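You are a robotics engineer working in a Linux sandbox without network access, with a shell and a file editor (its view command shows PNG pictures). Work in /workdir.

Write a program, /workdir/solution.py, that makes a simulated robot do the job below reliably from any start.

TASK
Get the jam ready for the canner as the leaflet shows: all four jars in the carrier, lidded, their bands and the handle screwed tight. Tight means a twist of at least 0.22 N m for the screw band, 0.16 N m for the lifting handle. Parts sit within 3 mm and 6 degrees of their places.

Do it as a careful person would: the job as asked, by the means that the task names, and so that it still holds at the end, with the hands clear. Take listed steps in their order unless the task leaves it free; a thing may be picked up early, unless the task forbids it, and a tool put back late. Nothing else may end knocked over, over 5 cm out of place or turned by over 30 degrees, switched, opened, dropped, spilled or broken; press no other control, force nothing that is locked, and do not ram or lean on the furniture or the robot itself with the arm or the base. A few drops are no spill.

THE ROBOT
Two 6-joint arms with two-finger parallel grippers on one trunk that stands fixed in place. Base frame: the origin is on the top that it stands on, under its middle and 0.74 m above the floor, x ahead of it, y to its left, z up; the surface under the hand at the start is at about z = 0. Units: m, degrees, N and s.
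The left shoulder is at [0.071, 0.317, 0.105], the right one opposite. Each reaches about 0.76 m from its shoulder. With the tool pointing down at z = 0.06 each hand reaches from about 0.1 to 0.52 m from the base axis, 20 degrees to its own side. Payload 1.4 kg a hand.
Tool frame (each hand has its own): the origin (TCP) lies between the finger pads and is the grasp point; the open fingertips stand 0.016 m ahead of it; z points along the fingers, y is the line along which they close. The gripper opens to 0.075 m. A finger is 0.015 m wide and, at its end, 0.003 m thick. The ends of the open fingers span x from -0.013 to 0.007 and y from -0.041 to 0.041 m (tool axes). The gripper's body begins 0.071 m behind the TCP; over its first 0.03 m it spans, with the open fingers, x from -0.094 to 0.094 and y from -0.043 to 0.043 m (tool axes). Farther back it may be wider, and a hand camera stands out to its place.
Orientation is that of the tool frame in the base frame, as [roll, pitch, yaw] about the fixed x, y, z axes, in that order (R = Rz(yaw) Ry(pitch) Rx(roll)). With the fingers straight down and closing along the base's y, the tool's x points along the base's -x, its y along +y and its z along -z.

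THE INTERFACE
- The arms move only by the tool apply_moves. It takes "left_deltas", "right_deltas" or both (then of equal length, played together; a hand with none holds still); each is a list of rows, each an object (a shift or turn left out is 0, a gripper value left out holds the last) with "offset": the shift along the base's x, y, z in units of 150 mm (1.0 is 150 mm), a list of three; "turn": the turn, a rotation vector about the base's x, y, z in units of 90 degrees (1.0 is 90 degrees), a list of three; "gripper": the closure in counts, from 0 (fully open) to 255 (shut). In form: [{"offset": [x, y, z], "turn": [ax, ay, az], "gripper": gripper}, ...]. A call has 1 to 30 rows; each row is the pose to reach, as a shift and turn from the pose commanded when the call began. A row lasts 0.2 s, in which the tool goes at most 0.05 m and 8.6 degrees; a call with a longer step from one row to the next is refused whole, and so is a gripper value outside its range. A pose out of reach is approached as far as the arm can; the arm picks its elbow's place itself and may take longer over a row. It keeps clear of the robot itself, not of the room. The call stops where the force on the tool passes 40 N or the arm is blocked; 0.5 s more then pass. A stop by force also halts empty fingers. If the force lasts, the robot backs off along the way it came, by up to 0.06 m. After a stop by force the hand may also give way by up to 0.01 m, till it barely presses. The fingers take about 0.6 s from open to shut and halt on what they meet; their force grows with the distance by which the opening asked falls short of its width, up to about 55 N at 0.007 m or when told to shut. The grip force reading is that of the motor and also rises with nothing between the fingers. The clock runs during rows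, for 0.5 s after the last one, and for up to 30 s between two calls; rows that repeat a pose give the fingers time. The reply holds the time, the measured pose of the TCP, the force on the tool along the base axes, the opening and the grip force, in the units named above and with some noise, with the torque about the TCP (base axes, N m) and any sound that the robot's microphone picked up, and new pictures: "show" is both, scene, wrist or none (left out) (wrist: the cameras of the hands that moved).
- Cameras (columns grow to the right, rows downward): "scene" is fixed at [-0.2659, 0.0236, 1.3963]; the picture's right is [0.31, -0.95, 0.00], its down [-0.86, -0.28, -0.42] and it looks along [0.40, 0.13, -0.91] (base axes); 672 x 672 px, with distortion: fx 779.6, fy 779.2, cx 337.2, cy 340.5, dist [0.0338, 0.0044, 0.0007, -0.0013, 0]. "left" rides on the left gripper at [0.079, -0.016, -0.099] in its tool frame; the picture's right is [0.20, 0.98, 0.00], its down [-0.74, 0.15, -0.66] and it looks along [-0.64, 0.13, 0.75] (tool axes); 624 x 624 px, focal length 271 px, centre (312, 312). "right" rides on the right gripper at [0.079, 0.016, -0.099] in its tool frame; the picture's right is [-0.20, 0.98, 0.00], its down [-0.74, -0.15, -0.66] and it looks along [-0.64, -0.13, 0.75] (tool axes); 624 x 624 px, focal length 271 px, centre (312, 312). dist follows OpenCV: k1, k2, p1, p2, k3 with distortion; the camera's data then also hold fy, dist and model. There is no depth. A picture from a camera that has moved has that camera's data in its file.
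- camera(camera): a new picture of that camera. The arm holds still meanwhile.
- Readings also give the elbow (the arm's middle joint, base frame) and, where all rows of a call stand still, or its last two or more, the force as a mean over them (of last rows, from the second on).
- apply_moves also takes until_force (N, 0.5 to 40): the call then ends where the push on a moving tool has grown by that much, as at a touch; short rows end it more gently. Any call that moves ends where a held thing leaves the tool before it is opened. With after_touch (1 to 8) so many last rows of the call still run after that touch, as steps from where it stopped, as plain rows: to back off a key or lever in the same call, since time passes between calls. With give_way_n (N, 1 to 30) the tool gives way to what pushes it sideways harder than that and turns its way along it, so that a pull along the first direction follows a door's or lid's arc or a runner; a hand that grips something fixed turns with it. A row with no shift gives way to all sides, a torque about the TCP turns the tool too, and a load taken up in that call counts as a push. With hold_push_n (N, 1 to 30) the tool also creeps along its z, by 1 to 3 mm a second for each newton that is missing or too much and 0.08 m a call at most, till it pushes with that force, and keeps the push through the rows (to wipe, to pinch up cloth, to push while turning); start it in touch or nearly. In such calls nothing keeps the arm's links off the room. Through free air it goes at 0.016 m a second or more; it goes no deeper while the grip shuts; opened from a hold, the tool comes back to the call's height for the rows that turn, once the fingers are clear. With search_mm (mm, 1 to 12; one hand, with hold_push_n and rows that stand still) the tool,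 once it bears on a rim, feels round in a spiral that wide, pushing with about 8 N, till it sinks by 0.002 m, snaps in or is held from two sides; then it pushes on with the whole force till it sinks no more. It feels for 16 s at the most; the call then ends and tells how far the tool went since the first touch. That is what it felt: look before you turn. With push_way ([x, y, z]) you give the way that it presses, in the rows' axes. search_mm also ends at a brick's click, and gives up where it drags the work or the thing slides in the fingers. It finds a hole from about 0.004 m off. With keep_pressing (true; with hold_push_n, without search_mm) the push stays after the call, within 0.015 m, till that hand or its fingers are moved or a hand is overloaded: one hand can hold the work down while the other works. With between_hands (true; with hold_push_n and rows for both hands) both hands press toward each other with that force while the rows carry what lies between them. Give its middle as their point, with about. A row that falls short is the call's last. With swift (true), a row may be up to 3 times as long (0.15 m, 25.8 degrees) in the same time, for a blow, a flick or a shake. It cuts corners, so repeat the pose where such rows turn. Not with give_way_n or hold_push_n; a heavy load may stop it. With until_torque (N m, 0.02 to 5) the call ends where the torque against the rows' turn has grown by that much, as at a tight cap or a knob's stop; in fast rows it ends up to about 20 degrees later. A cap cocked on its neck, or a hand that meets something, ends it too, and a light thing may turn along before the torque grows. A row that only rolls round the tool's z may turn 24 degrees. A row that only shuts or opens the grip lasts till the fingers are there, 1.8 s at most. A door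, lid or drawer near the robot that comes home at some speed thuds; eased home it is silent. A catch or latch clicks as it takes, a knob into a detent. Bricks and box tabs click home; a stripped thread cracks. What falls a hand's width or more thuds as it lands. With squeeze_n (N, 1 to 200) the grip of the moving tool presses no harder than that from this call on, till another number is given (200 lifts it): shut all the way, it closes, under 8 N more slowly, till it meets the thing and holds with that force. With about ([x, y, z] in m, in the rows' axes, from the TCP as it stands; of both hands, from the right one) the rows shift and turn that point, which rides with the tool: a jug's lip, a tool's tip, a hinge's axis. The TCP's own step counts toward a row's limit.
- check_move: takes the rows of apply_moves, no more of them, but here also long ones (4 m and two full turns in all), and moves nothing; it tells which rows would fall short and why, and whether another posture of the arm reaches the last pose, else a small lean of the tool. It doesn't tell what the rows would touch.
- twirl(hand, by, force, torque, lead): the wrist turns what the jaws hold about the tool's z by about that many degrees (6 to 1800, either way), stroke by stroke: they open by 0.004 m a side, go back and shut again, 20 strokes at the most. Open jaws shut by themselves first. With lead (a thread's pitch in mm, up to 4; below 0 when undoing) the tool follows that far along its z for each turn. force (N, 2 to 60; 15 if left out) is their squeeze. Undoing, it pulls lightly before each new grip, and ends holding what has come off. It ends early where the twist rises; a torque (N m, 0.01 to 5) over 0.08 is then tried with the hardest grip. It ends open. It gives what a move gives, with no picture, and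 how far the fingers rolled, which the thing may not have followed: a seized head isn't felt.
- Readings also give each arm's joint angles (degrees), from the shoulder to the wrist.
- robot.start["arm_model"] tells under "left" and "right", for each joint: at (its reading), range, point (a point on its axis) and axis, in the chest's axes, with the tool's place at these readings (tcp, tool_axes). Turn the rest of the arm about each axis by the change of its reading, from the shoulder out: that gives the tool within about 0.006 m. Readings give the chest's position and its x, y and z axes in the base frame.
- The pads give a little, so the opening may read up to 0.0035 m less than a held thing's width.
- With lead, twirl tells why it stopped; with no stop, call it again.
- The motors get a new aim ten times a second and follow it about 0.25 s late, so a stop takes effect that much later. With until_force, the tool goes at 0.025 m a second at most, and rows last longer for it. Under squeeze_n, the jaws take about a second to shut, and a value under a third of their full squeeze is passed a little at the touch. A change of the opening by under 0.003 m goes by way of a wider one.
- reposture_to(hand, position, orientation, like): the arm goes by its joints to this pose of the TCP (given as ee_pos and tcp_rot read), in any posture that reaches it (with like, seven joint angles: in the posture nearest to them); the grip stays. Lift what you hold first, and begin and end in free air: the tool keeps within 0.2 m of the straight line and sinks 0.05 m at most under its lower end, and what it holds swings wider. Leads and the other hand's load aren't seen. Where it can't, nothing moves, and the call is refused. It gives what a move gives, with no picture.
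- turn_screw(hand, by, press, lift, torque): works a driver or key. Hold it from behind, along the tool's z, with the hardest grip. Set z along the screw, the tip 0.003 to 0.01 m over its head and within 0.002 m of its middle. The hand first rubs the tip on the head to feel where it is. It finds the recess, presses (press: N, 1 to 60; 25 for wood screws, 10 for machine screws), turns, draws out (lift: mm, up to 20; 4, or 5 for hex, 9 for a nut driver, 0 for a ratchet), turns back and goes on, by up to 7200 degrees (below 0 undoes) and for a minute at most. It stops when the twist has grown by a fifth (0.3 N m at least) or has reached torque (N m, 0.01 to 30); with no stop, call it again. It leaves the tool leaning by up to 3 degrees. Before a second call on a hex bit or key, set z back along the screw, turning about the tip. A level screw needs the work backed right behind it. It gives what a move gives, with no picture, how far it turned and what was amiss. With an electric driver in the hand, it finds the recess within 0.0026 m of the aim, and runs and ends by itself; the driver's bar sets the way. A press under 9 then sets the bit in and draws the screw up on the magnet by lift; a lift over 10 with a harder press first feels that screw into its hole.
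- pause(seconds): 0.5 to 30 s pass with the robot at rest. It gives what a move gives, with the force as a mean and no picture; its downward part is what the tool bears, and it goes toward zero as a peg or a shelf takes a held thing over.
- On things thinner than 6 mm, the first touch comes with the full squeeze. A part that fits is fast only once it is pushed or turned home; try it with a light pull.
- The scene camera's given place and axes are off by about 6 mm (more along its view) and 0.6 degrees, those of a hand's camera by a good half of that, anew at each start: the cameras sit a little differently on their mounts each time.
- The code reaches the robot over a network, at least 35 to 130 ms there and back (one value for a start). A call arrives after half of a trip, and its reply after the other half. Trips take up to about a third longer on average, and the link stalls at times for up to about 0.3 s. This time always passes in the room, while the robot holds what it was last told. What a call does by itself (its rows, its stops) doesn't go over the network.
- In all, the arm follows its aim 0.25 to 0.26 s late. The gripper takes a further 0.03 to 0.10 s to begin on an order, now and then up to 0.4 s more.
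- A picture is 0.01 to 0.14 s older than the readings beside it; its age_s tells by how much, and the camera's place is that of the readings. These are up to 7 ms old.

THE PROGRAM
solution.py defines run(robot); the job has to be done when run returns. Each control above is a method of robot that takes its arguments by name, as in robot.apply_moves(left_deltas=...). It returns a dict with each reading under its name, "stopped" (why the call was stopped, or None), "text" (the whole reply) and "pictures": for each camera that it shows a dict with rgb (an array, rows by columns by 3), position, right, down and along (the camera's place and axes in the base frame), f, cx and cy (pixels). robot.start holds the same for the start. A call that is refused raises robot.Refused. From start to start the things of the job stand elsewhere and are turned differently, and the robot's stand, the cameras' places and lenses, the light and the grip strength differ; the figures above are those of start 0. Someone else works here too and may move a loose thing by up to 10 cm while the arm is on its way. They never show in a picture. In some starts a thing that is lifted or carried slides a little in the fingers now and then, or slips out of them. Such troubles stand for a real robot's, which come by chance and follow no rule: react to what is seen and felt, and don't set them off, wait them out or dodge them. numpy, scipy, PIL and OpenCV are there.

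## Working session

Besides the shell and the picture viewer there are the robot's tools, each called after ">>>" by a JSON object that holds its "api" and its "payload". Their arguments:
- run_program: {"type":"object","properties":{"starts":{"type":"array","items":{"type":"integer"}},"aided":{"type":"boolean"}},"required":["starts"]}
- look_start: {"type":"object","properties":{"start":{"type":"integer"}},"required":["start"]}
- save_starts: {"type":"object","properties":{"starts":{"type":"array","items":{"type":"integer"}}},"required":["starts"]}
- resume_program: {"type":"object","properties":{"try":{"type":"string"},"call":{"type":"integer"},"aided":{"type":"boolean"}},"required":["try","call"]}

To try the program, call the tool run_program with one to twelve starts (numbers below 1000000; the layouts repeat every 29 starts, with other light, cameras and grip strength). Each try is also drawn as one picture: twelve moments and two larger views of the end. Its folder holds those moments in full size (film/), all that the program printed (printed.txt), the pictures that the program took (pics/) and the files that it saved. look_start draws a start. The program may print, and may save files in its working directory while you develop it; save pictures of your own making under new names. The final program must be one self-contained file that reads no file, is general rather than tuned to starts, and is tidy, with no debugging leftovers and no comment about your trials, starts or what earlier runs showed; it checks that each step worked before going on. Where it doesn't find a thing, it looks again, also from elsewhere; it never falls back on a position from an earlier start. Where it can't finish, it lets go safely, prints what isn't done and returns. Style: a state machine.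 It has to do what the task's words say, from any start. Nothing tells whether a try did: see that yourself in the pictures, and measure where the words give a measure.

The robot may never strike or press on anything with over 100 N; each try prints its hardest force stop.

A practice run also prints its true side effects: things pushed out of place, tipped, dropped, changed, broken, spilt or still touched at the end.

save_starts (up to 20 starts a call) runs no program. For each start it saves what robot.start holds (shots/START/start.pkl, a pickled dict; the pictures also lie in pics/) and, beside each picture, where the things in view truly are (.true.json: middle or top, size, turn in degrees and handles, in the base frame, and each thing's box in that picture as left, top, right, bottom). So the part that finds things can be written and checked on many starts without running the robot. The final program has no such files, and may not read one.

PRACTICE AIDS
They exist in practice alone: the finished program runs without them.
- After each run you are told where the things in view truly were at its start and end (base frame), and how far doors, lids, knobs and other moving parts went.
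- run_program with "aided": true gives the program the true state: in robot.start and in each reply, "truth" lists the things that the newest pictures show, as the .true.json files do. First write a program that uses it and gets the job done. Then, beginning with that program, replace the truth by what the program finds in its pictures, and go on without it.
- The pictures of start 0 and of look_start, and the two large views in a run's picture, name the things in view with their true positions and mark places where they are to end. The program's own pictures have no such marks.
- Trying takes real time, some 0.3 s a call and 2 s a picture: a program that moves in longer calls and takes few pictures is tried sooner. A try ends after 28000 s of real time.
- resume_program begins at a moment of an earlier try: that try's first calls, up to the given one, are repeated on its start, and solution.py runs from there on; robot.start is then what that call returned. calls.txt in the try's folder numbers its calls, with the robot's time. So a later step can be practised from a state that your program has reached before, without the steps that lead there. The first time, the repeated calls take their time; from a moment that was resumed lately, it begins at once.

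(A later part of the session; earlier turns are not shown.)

```bash
cd /workdir/dev; cat s/b_arm.py s/e_plan.py
```

```text
class Trouble(Exception):
    """A step didn't work."""


class NoRoute(Trouble):
    """An arm can't get to where it should go."""


class Belief:
    """An extended Kalman filter over the arms' errors and the places of things."""

    def __init__(self):
        self.x, self.cov = np.zeros(0), np.zeros((0, 0))

    def add(self, values, sigmas):
        index = np.arange(len(self.x), len(self.x) + len(values))
        self.x = np.r_[self.x, values]
        self.cov = np.pad(self.cov, (0, len(values)))
        self.reset(index, values, sigmas)
        return index

    def reset(self, index, values, sigmas):
        self.x[index] = values
        self.cov[index, :] = self.cov[:, index] = 0
        self.loosen(index, sigmas)

    def loosen(self, index, sigmas):
        self.cov[index, index] += np.square(sigmas)

    def update(self, index, residual, gate=np.inf, play=0.0):
        """Fit residual(states), scaled to unit noise, unless that takes a step of over `gate` sigmas.

        With play, the states may have changed by that much since they were last fitted.
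        """
        x, cov, probes = self.x, self.cov.copy(), np.vstack([np.zeros(len(self.x)), 1e-6 * np.eye(len(self.x))[index]])
        cov[index, index] += np.square(play)
        for _ in range(4):
            r = residual(x + probes)
            jac = (r[1:] - r[0]).T / 1e-6
            cross = cov[:, index] @ jac.T
            weight = np.linalg.inv(jac @ cross[index] + np.eye(len(jac)))
            pull = weight @ (jac @ (x - self.x)[index] - r[0])
            x = self.x + cross @ pull
        if not pull @ jac @ (x - self.x)[index] <= gate ** 2:
            return False
        cov -= cross @ weight @ cross.T
        self.x, self.cov = x, (cov + cov.T) / 2
        return True


class Arm:
    """One arm: where it truly is, given its readings and their estimated errors, and how to move it."""

    def __init__(self, robot, name, belief):
        self.robot, self.name, self.belief = robot, name, belief
        self.side = 1 if name == "left" else -1
        self.base = np.array([0.06, 0.3 * self.side, 0.0])
        self.home = inverse(self.base, np.array([0.398, 0.295 * self.side, 0.12]), DOWN)
        self.other, self.q, self.slack, self.wrench = None, None, np.zeros(6), np.zeros(6)
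        self.read(robot.start)
        self.aim, self.table_colour = self.q, np.float32([100, 139, 134])
        position, axes = forward(self.base, self.q)
        picture = robot.start["pictures"][name]
        self.mount = (axes.T @ (picture["position"] - position),
                      axes.T @ np.array([picture["right"], picture["down"], picture["along"]]).T)
        # Joint offsets, a shift of the whole arm, the camera's shift and turn on its mount, and the arm's sag as a tilt.
        self.errors = belief.add(rad([0, 0.7, *[0] * 14, -0.8]),
                                 np.r_[rad([0.6, 0.6, 0.8, 2.5, 2.5, 4]), [0.003] * 6, rad([0.35] * 3), rad([0.3, 0.5])])
        # What these leave unexplained in the newest picture: a shift and a turn of the hand.
        self.jitter = belief.add(np.zeros(6), np.zeros(6))

    def read(self, reply):
        self.reading = {"position": reply[self.name + "_ee_pos"], "orientation": reply[self.name + "_tcp_rot"],
                        "like": reply[self.name + "_joint angles"]}
        axes = Rotation.from_euler("xyz", self.reading["orientation"], degrees=True).as_matrix()
        q = inverse(self.base, np.array(self.reading["position"]), axes)
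        if self.q is not None:
            self.slack = np.clip(self.slack - (q - self.q) / 2, -BACKLASH, BACKLASH)
        self.q = q
        self.width = reply[self.name + "_grip_width"]
        self.force, self.moment = np.array(reply[self.name + "_ft_force"]), np.array(reply[self.name + "_moment"])
        return reply

    def footing(self, x=None):
        """The joints' offsets, and the tilt and shift of the whole arm. At home the tool is off by the shift's error alone."""
        errors = (self.belief.x if x is None else x)[..., self.errors]
        tilt, home = about(0, errors[..., 15]) @ about(1, errors[..., 16]), forward(self.base, self.home + errors[..., :6])[0]
        return errors[..., :6], tilt, forward(self.base, self.home)[0] + errors[..., 6:9] - apply(tilt, home)

    def pose(self, q=None, x=None):
        offsets, tilt, shift = self.footing(x)
        position, axes = forward(self.base, (self.q + self.slack if q is None else q) + offsets)
        return apply(tilt, position) + shift, tilt @ axes

    def joints(self, position, axes):
        offsets, tilt, shift = self.footing()
        return inverse(self.base, (position - shift) @ tilt, tilt.T @ axes) - offsets

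    def jacobian(self, q):
        position, axes = self.pose(q[..., None, :] + 1e-5 * np.vstack([np.zeros(6), np.eye(6)]))
        turns = (axes @ undo(axes[..., :1, :, :]))[..., [2, 0, 1], [1, 2, 0]]
        return undo(np.concatenate([position - position[..., :1, :], turns], -1)[..., 1:, :]) / 1e-5

    def strain(self, q, wrench):
        """How far beyond q the soft joints must aim for the tool to exert that force and torque."""
        return apply(undo(self.jacobian(q)), wrench) / STIFFNESS if wrench.any() else np.zeros(6)

    def neutral(self):
        """The aim that keeps up the wrench and urges no joint on."""
        return self.q + self.strain(self.q, self.wrench)

    def play(self, aims, show="none", gripper=None, **options):
        """Send joint aims as rows of tool poses."""
        aims = np.clip(aims, LOW, HIGH)
        for first in range(0, len(aims), 22):
            part, (start, axes) = aims[first:first + 22], forward(self.base, self.aim)
            rows = [{"offset": ((p - start) / 0.15).tolist(), "turn": (rotvec(turn @ axes.T) / rad(90)).tolist()}
                    for p, turn in zip(*forward(self.base, part))]
            if gripper is not None:
                rows[-1]["gripper"] = gripper
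            reply = self.read(self.robot.apply_moves(**{self.name + "_deltas": rows}, **options,
                                                     show=show if first + 22 >= len(aims) else "none"))
            self.aim = part[-1]
            if reply["stopped"] or "out of reach" in reply["text"]:
                for arm in (self, self.other):
                    arm.relax(reply)
                raise Trouble(f"the {self.name} arm was stopped: {reply['stopped'] or 'out of reach'}")
        return reply

    def relax(self, reply):
        """Make the pose that the arm is in its aim; a stop does away with the aims of both arms."""
        self.read(reply)
        self.aim, self.wrench = self.q, np.zeros(6)
        self.read(self.robot.reposture_to(hand=self.name, **self.reading))

    def follow(self, path, wrench=None, hold=2, **options):
        """Go along joint angles, leading each joint by its friction and blending over to a new wrench."""
        if margin(path).min() < min(margin(self.q), 0) - 3:
            raise Trouble(f"out of the {self.name} arm's reach")
        wrench = self.wrench if wrench is None else np.asarray(wrench, float)
        lead = self.aim - self.neutral()
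        way = np.clip(lead / friction_lag(self.base, self.q, lead), -1, 1)
        aims, last = [self.aim], self.q + self.slack
        for q, part in zip(path, np.arange(1, len(path) + 1) / len(path)):
            moved = abs(q - last) > rad(0.12)
            way, last = np.where(moved, np.sign(q - last), way), np.where(moved, q, last)
            aim = q + self.strain(q, self.wrench + part * (wrench - self.wrench))
            aim += way * (friction_lag(self.base, q, way) + BACKLASH)
            positions, axes = forward(self.base, np.array([aims[-1], aim]))
            count = int(max(norm(positions[1] - positions[0]) / 0.045, norm(rotvec(axes[1] @ axes[0].T)) / rad(7.8))) + 1
            aims.extend(np.linspace(aims[-1], aim, count + 1)[1:])
        self.wrench = wrench
        return self.play(aims[1:] + aims[-1:] * hold, **options)

    def line(self, position, axes, step=0.015, rows=1, **options):
        start, turn = self.pose()
        twist = rotvec(axes @ turn.T)
        count = max(int(max(norm(position - start) / step, norm(twist) / rad(6))) + 1, rows)
        parts = np.arange(1, count + 1)[:, None] / count
        return self.follow(self.joints(start + parts * (position - start), rot(parts * twist) @ turn), **options)

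    def settle(self, position, axes, within):
        """Nudge as few joints as will do till the tool is at this pose; sticking ones get a harder nudge."""
        extra = rad([0.19, 0.2, 0.1, 0.05, 0.02, 0.02])
        scale = 1 / np.r_[within, rad([1.0, 1.0, 4.0])]
        for _ in range(6):
            now, turn = self.pose()
            error = np.r_[position - now, rotvec(axes @ turn.T)] * scale
            if (abs(error) < [1, 1, 1, 1.5, 1.5, 1.5]).all():
                return
            before, jac = self.q, self.jacobian(self.q) * scale[:, None]
            scatter = ((jac * rad([0.15, 0.3, 0.35, 0.2, 0.13, 0.15])) ** 2).sum(0)
            choices = np.array(list(product((False, True), repeat=6))[1:])
            steps = np.linalg.pinv(jac * choices[:, None]) @ error
            best = (((steps @ jac.T - error) ** 2).sum(1) + choices @ scatter).argmin()
            chosen, step = choices[best], steps[best] * choices[best]
            goal = self.neutral() + chosen * self.slack + step
            nudge = goal + np.sign(step) * (friction_lag(self.base, self.q, step) + extra)
            self.play([self.aim + part * (nudge - self.aim) for part in (0.5, 0.8, 1, 1, 1, 1)] + [goal])
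            extra = extra + rad(0.2) * (abs(self.q - before) < 0.3 * abs(step))

    def open(self, width=FULL_OPENING):
        self.play([self.aim], gripper=round(255 * (1 - width / FULL_OPENING)))

    def shut(self, squeeze):
        self.play([self.neutral()] * 2, gripper=255, squeeze_n=squeeze)


# ---------------------------------------------------------------- planning

LEANS, ROLLS = rad([-34, -24, -12, 0, 8, 15, 22, 29, 35]), rad(np.arange(-130, 131, 10))
LIFT = 0.015        # how far a part is raised before it is carried off
RELAY_COST = 1.0    # the bother of setting a part down on the way
PUSH_BELOW = 0.038  # how far under the grip a side push must act for a jar not to tip
STEP = rad(10)      # between the headings of a stroke


@dataclass
class Errand:
    """One part's way from the table to its seat, or to a spot where it can be fetched better."""
    arm: Arm
    thing: Thing
    lean: float
    pick_heading: float
    place_heading: float
    seat: int = None
    spot: np.ndarray = None
    stroke: tuple = None    # the headings between which the hand can turn the part, clockwise, ...
    firm_stroke: tuple = None   # ... and those between which it can also push it ...
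    side: float = 0.0       # ... with this force along the line of closing
    cost: float = 0.0
    attempts: int = 0
    misses: int = 0         # how often the part didn't go in
    turned: float = 0.0     # how far the part has been screwed on
    caught: bool = False    # whether a pull has shown that its thread holds
    let_go: bool = False
    idle_twists: dict = field(default_factory=dict)

    def run_left(self):
        """How far the part is still to be turned before the first firm stroke."""
        return self.thing.kind.thread.free_run - np.ptp(self.firm_stroke) - self.turned

    def hover(self):
        """How far over its target the part is brought before the last look."""
        return 0.012 + (0 if self.seat is None else self.thing.kind.entry - self.thing.kind.rest)


def grip_pose(kind, foot, heading, lean):
    axes = attitude(heading, lean)
    return foot + UP * kind.grip_height - axes[..., 2] * kind.pad, axes


def opening(kind):
    """How far the jaws stand open round a part."""
    return 2 * kind.radius + 0.018


def clear_of(kind):
    """The rise from gripping a part till the fingertips are just over it."""
    return kind.height - kind.grip_height + 0.016 - kind.pad + 0.01


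def seat_wrench(arm, kind, q, press, side):
    """The force and torque at the TCP that push a seated part sideways and press it down as far as the shoulder bears."""
    axes = arm.pose(q)[1]
    push, unit = (np.concatenate([force, np.cross(axes[..., 2] * kind.pad - UP * PUSH_BELOW, force)], -1)
                  for force in np.broadcast_arrays(side * axes[..., 1], -UP))
    most = (MOST_STRAIN[1] - arm.strain(q, push)[..., 1]) / abs(arm.strain(q, unit)[..., 1])
    return push + np.minimum(press, most)[..., None] * unit


def reach_cost(arm, point):
    """An arm that is stretched out is less exact and less strong."""
    return (max(span(point - arm.base) - 0.36, 0) / 0.08) ** 2


def stance_of(arm, position, axes):
    """A pose as its radius and bearing from the arm's base, its height, its roll from that bearing and its lean."""
    heading, lean = heading_and_lean(axes)
    offset = position - arm.base
    return np.array([span(offset), bearing(offset), position[2], wrap(heading - bearing(offset)), lean])


def pose_of(arm, stance):
    radius, angle, height, roll, lean = np.moveaxis(np.asarray(stance), -1, 0)
    return arm.base + polar(radius, angle, height), attitude(angle + roll, lean)


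def hand_balls(arm, width, load=None):
    """The hand, and the part that it holds as (kind, foot, axes), as balls in tool axes: x, y, z and radius."""
    balls = [(0.08, -0.018 * arm.side, -0.096, 0.018), (0.045, -0.008 * arm.side, -0.106, 0.012), (-0.044, 0, -0.14, 0.035)]
    balls += [(x, y, -0.086, 0.016) for x in (-0.08, -0.056, -0.032, -0.008) for y in (-0.03, 0, 0.03)]
    for side, part in product((1, -1), np.linspace(0, 1, 6)):
        corners = finger_corners(width, side)
        back, back_outside, front, front_outside = corners[:4] + part * (corners[4:] - corners[:4])
        balls += [(*point, 0) for point in (back, back_outside, front, front_outside, (back_outside + front) / 2)]
    if load:
        kind, foot, axes = load
        points = np.vstack([polar(radius, np.arange(10) * np.pi / 5, height) for radius, height in kind.rings])
        balls += [(*point, 0) for point in foot + points @ axes.T]
        balls += [(*(foot + axes[:, 2] * height), 0.007) for height in np.linspace(0.007, kind.height - 0.007, 5)]
    return np.array(balls)


def own_room(arm, q, balls):
    """The hand's distance from where the robot would stop it before its own arm and that arm's foot."""
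    (shoulder, elbow, _, _, position), axes = chain(arm.base, q)
    hand = position[..., None, :] + balls[:, :3] @ undo(axes)
    gaps = [norm(hand - (shoulder + part * (elbow - shoulder))[..., None, :], axis=-1) - radius
            for part, radius in ((0, 0.053), (0.25, 0.04), (0.5, 0.04), (0.75, 0.04))]
    return (np.min([*gaps, (abs(hand - arm.base) - [0.041, 0.107, 0.075]).max(-1)], 0) - balls[:, 3]).min(-1)


def raised(arm, stance, height, spare=4.0):
    """The stance moved straight up to that height, or as far as the arm reaches."""
    stances = np.tile(stance, (21, 1))
    stances[:, 2] = np.linspace(stance[2], max(height, stance[2]), 21)
    return stances[np.cumprod(margin(arm.joints(*pose_of(arm, stances[1:]))) > spare).sum()]


def leg(arm, start, goal, by_joints=False):
    """Joint angles on the way from one stance to another, the last twice so that the corner isn't cut."""
    out, round_, up, roll, lean = goal - start
    count = max(norm([out, round_ * max(start[0], goal[0]), up]) / 0.024, norm([round_ + roll, lean]) / rad(6), abs(round_) / rad(5))
    parts = np.r_[np.linspace(0, 1, int(count) + 2)[1:], 1][:, None] if count > 0.05 else np.zeros((0, 1))
    if by_joints:
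        first, last = arm.joints(*pose_of(arm, [start, goal]))
        return first + parts * (last - first)
    return arm.joints(*pose_of(arm, start + parts * (goal - start)))


class Planner:
    """Finds grips, routes and errands that the arms can reach and that keep clear of everything."""

    def __init__(self, world):
        self.world, self.liked_roll, self.setbacks = world, 0.0, Counter()

    def room(self, arm, position, axes, balls, but=None, spare=3.0):
        """For each pose, the least distance of the hand and arm from all else; negative if it can't be reached."""
        q = arm.joints(position, axes)
        shoulder, elbow, forearm, wrist, _ = chain(arm.base, q)[0]
        links = [a + part * (b - a) for a, b in ((shoulder, elbow), (elbow, forearm), (forearm, wrist))
                 for part in (0.25, 0.5, 0.75, 1)]
        hand = position[..., None, :] + balls[:, :3] @ undo(axes)
        points, radii = np.concatenate([hand, np.stack(links, -2)], -2), np.r_[balls[:, 3], [0.035] * len(links)]
        gaps = np.full(points.shape[:-1], 1.0)
        for x, y, radius, height in [*self.world.posts(but), (*arm.other.base[:2], 0.07, 1)]:
            aside = np.sqrt((points[..., 0] - x) ** 2 + (points[..., 1] - y) ** 2) - radius
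            gaps = np.minimum(gaps, np.maximum(aside, points[..., 2] - height))
        if self.world.leaflet:
            edge, turn = self.world.leaflet
            depth, along, height = np.moveaxis((points - edge) @ about(2, turn), -1, 0)
            before = height * np.sin(LEAFLET_LEAN) - depth * np.cos(LEAFLET_LEAN)
            gaps = np.minimum(gaps, np.max([before, abs(along) - LEAFLET_WIDTH / 2, height - LEAFLET_HEIGHT], 0) - 0.008)
        return np.where(margin(q) > spare, np.minimum((gaps - radii).min(-1), own_room(arm, q, balls)), -1.0)

    def route(self, arm, start, goal, load=None, but=None):
        """Joint angles from one stance to another: up, across and down, and with a load no higher than need be; or None.

        Where the wrist can't keep a level line of closing all the way, an empty hand goes across by its joints.
        """
        balls = hand_balls(arm, 2 * load[0].radius if load else arm.width, load)
        margins = margin(arm.joints(*pose_of(arm, [start, goal])))
        if margins[1] < 0:
            return None
        spare = min(margins.min() - 1.5, 3)
        needed = np.clip(self.room(arm, *pose_of(arm, [start, goal]), balls, but, spare).min() - 0.002, -0.05, 0.006)
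        lowest = max(start[2], goal[2], 0.045 + norm(load[1]) if load else 0.165)
        best, cheapest = None, np.inf
        for by_joints, height in product([False] if load else [False, True], lowest + np.array([0, 0.015, 0.03, 0.05, 0.075, 0.1])):
            ends = [raised(arm, stance, height) for stance in (start, goal)]
            for radius in (None, 0.2, 0.28, 0.36):
                bends = [[radius, angle, height, 0 if by_joints else roll, lean if load else max(lean, rad(22))]
                         for _, angle, _, roll, lean in ends if radius]
                stops = np.array([ends[0], *bends, ends[1]])
                across = [leg(arm, a, b, by_joints) for a, b in zip(stops, stops[1:])]
                path = np.vstack([leg(arm, start, ends[0]), *across, leg(arm, ends[1], goal), arm.joints(*pose_of(arm, goal))])
                positions, axes = arm.pose(path)
                steps = norm(np.diff(positions, axis=0, prepend=[pose_of(arm, start)[0]]), axis=1)
                if steps.sum() + by_joints < cheapest:
                    gaps = self.room(arm, positions, axes, balls, but, spare)
                    cost = (steps * (1 + (np.clip(0.025 - gaps, 0, None) / 0.005) ** 2)).sum() + by_joints
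                    sinks = arm.pose(np.vstack(across))[0][:, 2].min(initial=1) < stops[:, 2].min() - 0.015
                    if gaps.min() > needed and not sinks and cost < cheapest:
                        best, cheapest = path, cost
        return best

    def lookout(self, arm, point, roll, lean=None, height=0.21):
        """The free stance, higher than all the parts, from which the hand's camera has a point of the table best in view."""
        lean = np.interp(span(point - arm.base), [0.2, 0.5], rad([9, 25])) if lean is None else lean
        stances = np.array(list(product(np.linspace(0.17, 0.35, 7), rad(np.arange(-80, 81, 5)),
                                        np.linspace(0.165, height, 4), [roll], [lean])))
        position, axes = pose_of(arm, stances)
        way, sight = point - position - axes @ arm.mount[0], axes @ arm.mount[1] @ [0, -0.37, 0.93]
        costs = norm(way / norm(way, axis=1, keepdims=True) - sight, axis=1) - 4 * stances[:, 2]
        return stances[(costs + 9 * (self.room(arm, position, axes, hand_balls(arm, arm.width)) < 0.025)).argmin()]

    def grips(self, arm, kind, foot):
        """For each lean, how awkward it is to grip a part standing there, and the best heading to do it from."""
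        headings = bearing(foot - arm.base) + ROLLS
        position, axes = grip_pose(kind, foot + UP * np.array([0, clear_of(kind)])[:, None, None, None], headings, LEANS[:, None])
        spare = margin(arm.joints(position, axes)).min(0)
        least = self.room(arm, position, axes, hand_balls(arm, opening(kind)), foot).min(0) if spare.max() > 3 else spare * 0
        costs = (4 * np.clip(1 - least / 0.02, 0, 1) ** 2 + 3 * np.clip(1 - spare / 16, 0, 1)
                 + 0.4 * (ROLLS - self.liked_roll) ** 2 + 5 * (LEANS[:, None] - rad(15)) ** 2)
        costs[(least < 0.004) | (spare < 4.3)] = np.inf
        return costs.min(1), headings[costs.argmin(1)]

    def can_grip(self, errand):
        """Whether the hand still has room to go down on the errand's part."""
        arm, kind, foot = errand.arm, errand.thing.kind, self.world.foot(errand.thing)
        poses = grip_pose(kind, foot + UP * np.array([[0], [clear_of(kind)]]), errand.pick_heading, errand.lean)
        return self.room(arm, *poses, hand_balls(arm, opening(kind)), foot, spare=2).min() > 0.002

    def strokes(self, arm, kind, foot, lean):
        """How the hand can screw a part on, as fields of an errand, or None."""
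        headings = bearing(foot - arm.base) + np.arange(9, -10, -1) * STEP
        position, axes = grip_pose(kind, foot, headings, lean)
        q, balls = arm.joints(position, axes), hand_balls(arm, opening(kind))
        free = (self.room(arm, position, axes, balls, foot) > 0.008) & (margin(q) > 6)

        def longest_run(press, side, most):
            strain = arm.strain(q, seat_wrench(arm, kind, q, press, side))
            loads = abs(strain / MOST_STRAIN)
            able = free & (own_room(arm, q + strain, balls) > 0.008) & (margin(q + strain) > 2) & (loads.max(1) < 1.01)
            runs = [np.arange(first, min(first + most + 1, first + np.cumprod(able[first:]).sum())) for first in range(len(q))]
            run = max(runs, key=lambda run: len(run) - (loads[run] ** 2).sum() / 100)
            return len(run) - (loads[run] ** 2).sum() / 100, tuple(headings[run[[0, -1]]]) if len(run) > 5 else None, side

        stroke = longest_run(kind.thread.press, 0, 18)[1]
        _, firm_stroke, side = max((longest_run(kind.thread.firm_press, way * kind.thread.side, 9) for way in (1, -1)),
                                   key=lambda run: run[0])
        return stroke and firm_stroke and {"stroke": stroke, "firm_stroke": firm_stroke, "side": side}

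    def seatings(self, arm, kind):
        """The ways for an arm to put a part on the carrier: cost, number of the lean and the errand's second half."""
        ways, feet = [], {number: self.world.seat(kind, number) + UP * kind.rest for number in self.world.empty_seats(kind)}
        for number, foot in feet.items():
            far_first = 15 * max(span(other - arm.base) - span(foot - arm.base) for other in feet.values()) * (kind is JAR)
            for lean, (cost, heading) in enumerate(zip(*self.grips(arm, kind, foot))):
                ending = {"place_heading": heading, "seat": number}
                if not np.isfinite(cost) or kind.thread and not (strokes := self.strokes(arm, kind, foot, LEANS[lean])):
                    continue
                if kind.thread:
                    cost += 3 / np.ptp(strokes["stroke"]) + 1 / np.ptp(strokes["firm_stroke"])
                    ending.update(strokes)
                if kind is HANDLE:
                    ending["place_heading"] = np.clip(self.world.lane(np.mean(strokes["stroke"])), *strokes["stroke"][::-1])
                ways.append((cost + far_first + reach_cost(arm, foot), lean, ending))
        return ways

    def settings(self, arm, kind, spot):
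        """The same for putting it down on the table."""
        return [(cost, lean, {"place_heading": heading, "spot": spot})
                for lean, (cost, heading) in enumerate(zip(*self.grips(arm, kind, spot))) if np.isfinite(cost)]

    def easiest(self, things, endings):
        """The easiest errand for one of these parts that has a route, of the endings listed by arm; or None."""
        errands = []
        for thing, (arm, ways) in product(things, endings.items()):
            source = self.world.foot(thing)
            costs, headings = self.grips(arm, thing.kind, source)
            for cost, lean, ending in ways:
                errand = Errand(arm, thing, LEANS[lean], headings[lean], **ending)
                errand.cost = (cost + costs[lean] + reach_cost(arm, source) / 4 + 2 * span(source - self.target(errand))
                               - 3 * thing.clearest + self.setbacks[thing.kind, arm, errand.lean])
                errands += [errand] if np.isfinite(errand.cost) else []
        for errand in sorted(errands, key=lambda errand: errand.cost)[:24]:
            arm, kind, source = errand.arm, errand.thing.kind, self.world.foot(errand.thing)
            position, axes = grip_pose(kind, source, errand.pick_heading, errand.lean)
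            over = grip_pose(kind, self.target(errand) + UP * errand.hover(), errand.place_heading, errand.lean)
            if self.route(arm, stance_of(arm, position + UP * LIFT, axes), stance_of(arm, *over),
                          (kind, axes.T @ (source - position), axes.T), source) is not None:
                return errand
        return None

    def target(self, errand):
        kind = errand.thing.kind
        return errand.spot if errand.seat is None else self.world.seat(kind, errand.seat) + UP * kind.rest

    def free_spots(self, arms):
        """A few spots of bare table with room around them, the handiest for these arms first."""
        bare = cv2.distanceTransform(np.uint8(self.world.bare), cv2.DIST_L2, 3)[::4, ::4] * CELL
        spots, chosen = GRID[::4, ::4], []
        gaps = np.min([bare] + [span(spots - [x, y, 0]) - radius for x, y, radius, _ in self.world.posts()], 0)
        costs = np.max([abs(span(spots - arm.base) - 0.29) for arm in arms], 0) + 2 * np.clip(0.08 - gaps, 0, None)
        usable = (gaps > 0.045) & (spots[..., 0] > 0.1)
        for spot in spots[usable][np.argsort(costs[usable])][:300]:
            if len(chosen) < 5 and all(span(spot - other) > 0.05 for other in chosen):
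                chosen.append(spot)
        return chosen

    def errand(self, kind):
        """Take a part of this kind to the carrier or, if that is easier, first to a handier spot; or None."""
        things, arms = self.world.parts(kind), self.world.arms
        seatings = {arm: self.seatings(arm, kind) for arm in arms}
        errands = [self.easiest(things, seatings)]
        for group in (arms, arms[:1], arms[1:]):
            for spot in self.free_spots(group):
                picks = {arm: self.grips(arm, kind, spot)[0] + reach_cost(arm, spot) / 4 + 2 * span(spot - self.world.centre())
                         for arm in arms}
                onward = min((cost + picks[arm][lean] for arm in arms for cost, lean, _ in seatings[arm]), default=np.inf)
                if np.isfinite(onward) and (relay := self.easiest(things, {arm: self.settings(arm, kind, spot) for arm in group})):
                    relay.cost += onward + RELAY_COST
                    errands.append(relay)
        return min(filter(None, errands), key=lambda errand: errand.cost, default=None)

    def redirect(self, errand, to_seat):
        """The errand with a new ending for the part in the hand: on a seat again, or else on the table."""
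        arm, kind = errand.arm, errand.thing.kind
        ways = self.seatings(arm, kind) if to_seat else []
        if not any(LEANS[lean] == errand.lean for _, lean, _ in ways):
            spots = self.free_spots([arm]) + ([] if errand.thing.level else [self.world.foot(errand.thing)])
            ways = [way for spot in spots for way in self.settings(arm, kind, spot)]
        endings = [ending for _, lean, ending in sorted(ways, key=lambda way: way[0]) if LEANS[lean] == errand.lean]
        if not endings:
            return errand
        ending = endings[0 if "seat" in endings[0] else errand.attempts % len(endings)]
        return replace(errand, **{"seat": None, "spot": None, "stroke": None, "firm_stroke": None, **ending})
```

```bash
cd /workdir/dev; cat s/f_job.py
```

```text
# ---------------------------------------------------------------- the job

MOST_ATTEMPTS, MOST_TROUBLES, MOST_ERRANDS, MOST_MAPS = 4, 30, 70, 3
MOST_IDLE_TWIST = 0.25
STILL_ROWS = 4      # the arm comes to rest before a picture


class Job:
    """The state machine: each state is a method that returns the next one."""

    def __init__(self, robot):
        self.robot, self.world = robot, World(robot)
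        self.planner = Planner(self.world)
        self.errand, self.active, self.doubts = None, None, []
        self.troubles = self.errands = self.surveys = self.maps = self.given_up = 0
        self.calibrated = False

    def run(self):
        state = self.start
        while state:
            try:
                state = state()
            except (Trouble, self.robot.Refused) as trouble:
                print(f"{state.__name__}: {trouble}")
                self.troubles += 1
                self.planner.liked_roll = rad([0, 50, -50][self.troubles % 3])
                state = self.recover if self.troubles < MOST_TROUBLES + 2 * MOST_ATTEMPTS else self.report

    # -- moving and looking

    def travel(self, arm, stance, **options):
        """Go to a stance by a clear route; the other arm makes way first."""
        world = self.world
        if self.active not in (None, arm):
            self.park()
        self.active = arm
        way = self.planner.route(arm, stance_of(arm, *arm.pose()), stance, world.held and (world.held, *world.in_hand()))
        if way is None:
            raise NoRoute(f"no clear route for the {arm.name} arm")
        world.belief.loosen(arm.errors[6:9], [0.0004] * 3)
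        return arm.follow(way, **options)

    def park(self):
        self.travel(self.active, np.array([0.25, rad(65) * self.active.side, 0.24, 0, rad(25)]))
        self.active = None

    def observe(self, arm, reply):
        view = View(arm, reply["pictures"][arm.name])
        self.world.find_carrier(view)
        if self.calibrated and not self.world.held:
            self.world.map_table(view)
        return view

    def look_from(self, arm, stance):
        return self.observe(arm, self.travel(arm, stance, hold=STILL_ROWS, show="wrist"))

    def glance(self, arm, point, roll, **options):
        """Look at a point of the table from a lookout; None if no route leads there."""
        try:
            return self.look_from(arm, self.planner.lookout(arm, point, roll, **options))
        except NoRoute:
            return None

    def rise(self, arm, height, **options):
        """Go straight up by that much, or as far as the arm reaches, and look."""
        stance = stance_of(arm, *arm.pose())
        pose = pose_of(arm, raised(arm, stance, stance[2] + height, spare=-0.5))
        return self.observe(arm, arm.line(*pose, hold=STILL_ROWS, show="wrist", **options))

    def tour(self, roll):
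        """The views in which the two hands see the whole table, one after another."""
        for arm in sorted(self.world.arms, key=lambda arm: arm is not self.active):
            for radius, angle in ((0.2, -60), (0.55, -45), (0.55, 0), (0.2, 0), (0.2, 60), (0.55, 45)):
                yield self.glance(arm, arm.base + polar(radius, rad(angle) * arm.side + roll / 3), roll, height=0.25)

    def pose_for(self, foot, turned=0.0):
        """The tool's pose that has the held part upright with its foot there, and turned on clockwise by that much."""
        offset, turn = self.world.in_hand()
        axes = about(2, self.errand.place_heading - turned) @ turn.T
        return foot - axes @ offset, axes

    def holds(self, arm, kind):
        return abs(arm.width - 2 * kind.radius + 0.001) < 0.004

    def shut_on(self, arm, kind, squeeze):
        arm.shut(squeeze)
        if not self.holds(arm, kind):
            raise Trouble(f"the jaws didn't close on the {kind.name}")

    def give_up(self, errand, doubt):
        """Leave a part on its seat as it is, and go on with the others."""
        self.doubts.append(f"a {errand.thing.kind.name} {doubt}")
        self.world.seated[errand.thing.kind].add(errand.seat)
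        return self.choose

    def turn(self, angle, press=0.0, side=0.0, pace=rad(5)):
        """Turn the hand clockwise about the seated part's axis; with a press, that screws the part on."""
        errand, arm, kind = self.errand, self.errand.arm, self.errand.thing.kind
        height = max(kind.rest - kind.thread.pitch * errand.turned / rad(360), kind.home)
        foot = at(self.planner.target(errand), self.world.carried(*arm.pose())[0][2] if press else height)
        path = arm.joints(*self.pose_for(foot, np.linspace(0, angle, int(abs(angle) / pace) + 2 if angle else 6)[1:]))
        errand.place_heading -= angle
        errand.turned += max(angle, 0) if press else 0
        arm.follow(path, seat_wrench(arm, kind, path[-1], press, side), hold=0)

    # -- states: finding things

    def start(self):
        for arm in self.world.arms:
            position, _ = arm.pose()
            arm.line(at(position, 0.21), attitude(bearing(position - arm.base), rad(25)))
        for self.active in self.world.arms:
            self.park()
        return self.seek_carrier

    def seek_carrier(self):
        for roll in rad([0, 50, -50]):
            if any(self.world.carrier_seen_in for _ in self.tour(roll)):
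                return self.calibrate
        print("The carrier is nowhere to be seen.")
        return self.finish

    def calibrate(self):
        """Each hand looks at the carrier from several sides, which shows the errors of its arm."""
        for arm in sorted(self.world.arms, key=lambda arm: span(self.world.centre() - arm.base)):
            for roll, lean in ((0, None), (65, None), (0, rad(34)), (-65, None), (0, rad(9))):
                self.glance(arm, self.world.centre(), rad(roll), lean=lean)
        if not self.world.attuned:
            raise Trouble("the carrier's dots weren't made out")
        self.calibrated = True
        return self.survey

    def survey(self):
        """Look the table over; while parts are missing, again from other sides."""
        for roll in rad([0, 55, -55]):
            for _ in self.tour(roll):
                if self.surveys and not self.world.missing():
                    return self.choose
            self.surveys += 1
            self.world.find_leaflet()
            if not self.world.missing():
                break
        self.given_up = self.world.missing()
        return self.choose

    def choose(self):
        kind = next((kind for kind in PARTS if self.world.empty_seats(kind)), None)
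        self.errand, self.errands = None, self.errands + 1
        if kind is None or self.troubles >= MOST_TROUBLES or self.errands > MOST_ERRANDS:
            return self.finish
        if self.world.missing() > self.given_up:
            return self.survey
        self.errand = self.planner.errand(kind)
        if self.errand:
            return self.approach
        print(f"No {kind.name} is in sight and within reach.")
        self.world.loose, self.maps = [], self.maps + 1
        return self.survey if self.maps < MOST_MAPS else self.finish

    # -- states: one errand

    def approach(self):
        """Go over the part and look, as it may have been moved; go lower and look till two looks agree."""
        errand, world = self.errand, self.world
        arm, thing, kind = errand.arm, errand.thing, errand.thing.kind
        planned = world.foot(thing)
        arm.open(opening(kind))
        for low in (False, True, True, True):
            foot = world.foot(thing)
            position, axes = grip_pose(kind, foot + UP * clear_of(kind), errand.pick_heading, errand.lean)
            world.belief.loosen(thing.index, [0.003, 0.003])
            if low:
                view = self.observe(arm, arm.line(position, axes, hold=STILL_ROWS, show="wrist"))
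            else:
                view = self.look_from(arm, raised(arm, stance_of(arm, position, axes), max(0.165, position[2] + 0.04)))
            if thing.seen_in is not view:
                world.forget(thing)
                if world.missing() > self.given_up:
                    raise Trouble(f"the {kind.name} isn't where it was")
                return self.choose
            if span(world.foot(thing) - planned) > 0.012 or not self.planner.can_grip(errand):
                return self.choose
            if low and span(world.foot(thing) - foot) < 0.003:
                break
        return self.grasp

    def grasp(self):
        errand, world = self.errand, self.world
        arm, kind = errand.arm, errand.thing.kind
        position, axes = grip_pose(kind, world.foot(errand.thing), errand.pick_heading, errand.lean)
        arm.settle(position + UP * clear_of(kind), axes, (0.002, 0.002, 0.005))
        arm.line(position, axes, step=0.008)
        arm.settle(position, axes, (0.0012, 0.0012, 0.0015))
        self.shut_on(arm, kind, kind.squeeze)
        world.take(arm, errand.thing)
        return self.regrip if errand.turned else self.lift

    def lift(self):
        arm, kind = self.errand.arm, self.world.held
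        self.world.find_held(self.rise(arm, LIFT, step=0.005, wrench=[0, 0, kind.weight, 0, 0, 0]))
        return self.carry

    def carry(self):
        errand, world, arm, planned = self.errand, self.world, self.errand.arm, self.planner.target(self.errand)
        view = self.look_from(arm, stance_of(arm, *self.pose_for(planned + UP * errand.hover())))
        if not self.holds(arm, world.held):
            raise Trouble(f"the {world.held.name} has left the hand")
        world.find_held(view)
        unseen = errand.seat is not None and not errand.attempts and not world.dots_seen(view)
        if unseen or span(self.planner.target(errand) - planned) > 0.012:
            raise Trouble("the carrier isn't seen where it was")
        return self.place

    def place(self):
        """Set the part down with a light press; its height tells whether it has gone in.

        After a miss, aim a little nearer or farther, the way in which the camera judges least well.
        """
        errand, world, arm = self.errand, self.world, self.errand.arm
        target = self.planner.target(errand) + polar((0, 0, 0.002, -0.002)[errand.misses % 4], errand.place_heading)
        above = self.pose_for(target + UP * (errand.hover() - 0.007))
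        arm.line(*above, step=0.004)
        arm.settle(*above, (0.0007, 0.0007, 0.003) if errand.spot is None else (0.003,) * 3)
        arm.line(*self.pose_for(target + UP * (errand.hover() - 0.013)), step=0.003, hold=0)
        arm.line(*self.pose_for(target - UP * 0.001), step=0.003, rows=3, wrench=[0, 0, -3, 0, 0, 0])
        if errand.spot is None and world.carried(*arm.pose())[0][2] > target[2] + 0.005:
            errand.misses += 1
            raise Trouble(f"the {world.held.name} doesn't go in")
        return self.engage if errand.stroke else self.release

    def engage(self):
        """Turn the part back on its thread to where the stroke begins, and grip it hard."""
        errand = self.errand
        self.turn(min(errand.place_heading - errand.stroke[0], 0), press=3)
        self.shut_on(errand.arm, errand.thing.kind, 200)
        return self.screw

    def screw(self):
        """One stroke of the free run."""
        errand, thread = self.errand, self.errand.thing.kind.thread
        self.turn(0, thread.press)
        self.turn(min(errand.place_heading - errand.stroke[1], errand.run_left()), thread.press)
        self.turn(0)
        return self.tug

    def tug(self):
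        """The handle would topple if let go before its thread has caught: try it with a light pull."""
        errand, arm = self.errand, self.errand.arm
        if errand.thing.kind is HANDLE and not errand.caught:
            position, axes = arm.pose()
            arm.line(position + UP * 0.007, axes, step=0.003)
            if arm.pose()[0][2] > position[2] + 0.004:
                errand.turned, errand.misses = 0.0, errand.misses + 1
                raise Trouble("the handle's thread hasn't caught")
            errand.caught = True
            self.turn(0)
        return self.regrip

    def regrip(self):
        """Open, go back to where the next stroke begins and grip again."""
        errand, arm, kind = self.errand, self.errand.arm, self.errand.thing.kind
        firm = errand.run_left() < 3 * STEP
        arm.open(opening(kind))
        self.world.hold(kind, UP * kind.pad, errand.lean)
        self.turn(errand.place_heading - (errand.firm_stroke if firm else errand.stroke)[0], pace=rad(7))
        self.shut_on(arm, kind, 200)
        return self.tighten if firm else self.screw

    def tighten(self):
        """One firm stroke, in short steps. In the first one the part still runs freely, which shows what the twist
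        reads by itself at each heading; the part is tight once the twist stays well over that."""
        errand, arm, thread = self.errand, self.errand.arm, self.errand.thing.kind.thread
        load, rises, tight = (1 - 0.04 * errand.attempts) * np.array([thread.firm_press, errand.side]), [], False
        self.turn(0, *load * 2 / 3)
        while errand.place_heading - errand.firm_stroke[1] > STEP / 2 and not tight:
            self.turn(STEP, *load, pace=rad(3.5))
            rises.append(arm.moment[2] - errand.idle_twists.setdefault(len(rises), min(arm.moment[2], MOST_IDLE_TWIST)))
            tight = max(sum(rises[-3:]) / 3, rises[-1] / 1.7) >= thread.tight
        self.turn(0)
        self.world.belief.loosen(self.world.carrier, CREEP / 2)
        if not tight and errand.turned < thread.free_run + rad(400):
            return self.regrip
        if not tight:
            self.doubts.append(f"a {errand.thing.kind.name} may not be screwed tight")
        return self.release

    def release(self):
        errand, arm = self.errand, self.errand.arm
        errand.let_go, self.world.held = True, None
        arm.line(*arm.pose(), rows=2, wrench=np.zeros(6))
        arm.open(opening(errand.thing.kind))
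        return self.check

    def check(self):
        """Draw the hand up and see that the part sits straight on its seat; in doubt, look from other sides too."""
        errand, arm, kind = self.errand, self.errand.arm, self.errand.thing.kind
        view, there, places = self.rise(arm, clear_of(kind) + 0.015, step=0.01), False, []
        if errand.seat is None:
            return self.choose
        for roll in (None, 50, -50):
            view = self.glance(arm, self.planner.target(errand), rad(roll)) if roll else view
            foot = at(self.planner.target(errand), kind.home)
            if view is None or not (errand.turned or view.shows(kind, foot)):
                continue
            there, measured = True, view.measure(RIMS[kind], foot) if kind in RIMS else (foot, False)
            if measured and not measured[1]:
                places.clear()
                break
            places += measured[:1] if measured else []
        if places:
            print(f"The {kind.name} sits crooked.")
            errand.thing = Thing(kind, self.world.belief.add(places[0][:2], [0.002, 0.002]), level=kind.home)
            return self.refit if errand.attempts < MOST_ATTEMPTS else self.give_up(errand, "may sit crooked")
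        if there:
            self.world.seated[kind].add(errand.seat)
        else:
            print(f"The {kind.name} is not on its seat.")
        return self.choose

    # -- states: when something is amiss, and the end

    def refit(self):
        """Go back to a part that sits crooked, to place it anew or to screw it on further."""
        errand, arm, kind = self.errand, self.errand.arm, self.errand.thing.kind
        errand.pick_heading, errand.let_go = errand.place_heading, False
        errand.attempts += 1
        over = grip_pose(kind, self.world.foot(errand.thing) + UP * clear_of(kind), errand.pick_heading, errand.lean)
        if measured := self.look_from(arm, stance_of(arm, *over)).measure(RIMS[kind], self.world.foot(errand.thing)):
            self.world.belief.x[errand.thing.index] = measured[0][:2]
        return self.grasp

    def recover(self):
        """After a trouble: screw on, or try again with the part in the hand, or put it down, or look for it."""
        errand, world = self.errand, self.world
        if errand is None or self.active is not errand.arm:
            if self.active:
                self.rise(self.active, 0.02)
            return self.finish if self.troubles >= MOST_TROUBLES else self.choose if self.calibrated else self.seek_carrier
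        arm, kind = errand.arm, errand.thing.kind
        errand.attempts += 1
        self.planner.setbacks[kind, arm, errand.lean] += 1
        hopeful = errand.attempts < MOST_ATTEMPTS * (2 if kind.thread else 1) and self.troubles < MOST_TROUBLES
        if world.held and errand.turned:
            short = wrap(heading_and_lean(arm.pose()[1])[0] - errand.place_heading)
            errand.place_heading, errand.turned = errand.place_heading + short, errand.turned - max(short, 0)
            if hopeful:
                return self.tug
        elif world.held and self.holds(arm, kind):
            view = self.rise(arm, errand.hover(), step=0.005, wrench=[0, 0, kind.weight, 0, 0, 0])
            world.find_held(view)
            if hopeful and errand.seat is not None and not world.dots_seen(view):
                self.glance(arm, world.centre(), 0.0, lean=errand.lean, height=0.25)
            self.errand = self.planner.redirect(errand, to_seat=hopeful and errand.seat is not None)
            return self.carry
        arm.wrench, world.held = np.zeros(6), None
        arm.open(opening(kind))
        if errand.let_go and hopeful:
            return self.check
        self.errand, below = None, at(arm.pose()[0], 0)
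        self.rise(arm, clear_of(kind) + 0.015, step=0.01)
        if errand.turned:
            return self.give_up(errand, "may not be screwed tight")
        self.glance(arm, below, self.planner.liked_roll)
        return self.choose

    def finish(self):
        self.errand = None
        if self.active:
            self.park()
        return self.report

    def report(self):
        left = [f"{len(self.world.empty_seats(kind))} {kind.name}(s) not in place"
                for kind in PARTS if self.world.empty_seats(kind)] + self.doubts
        print("Not done: " + ", ".join(left) if left else "The jam is ready for the canner.")


def run(robot):
    Job(robot).run()
```

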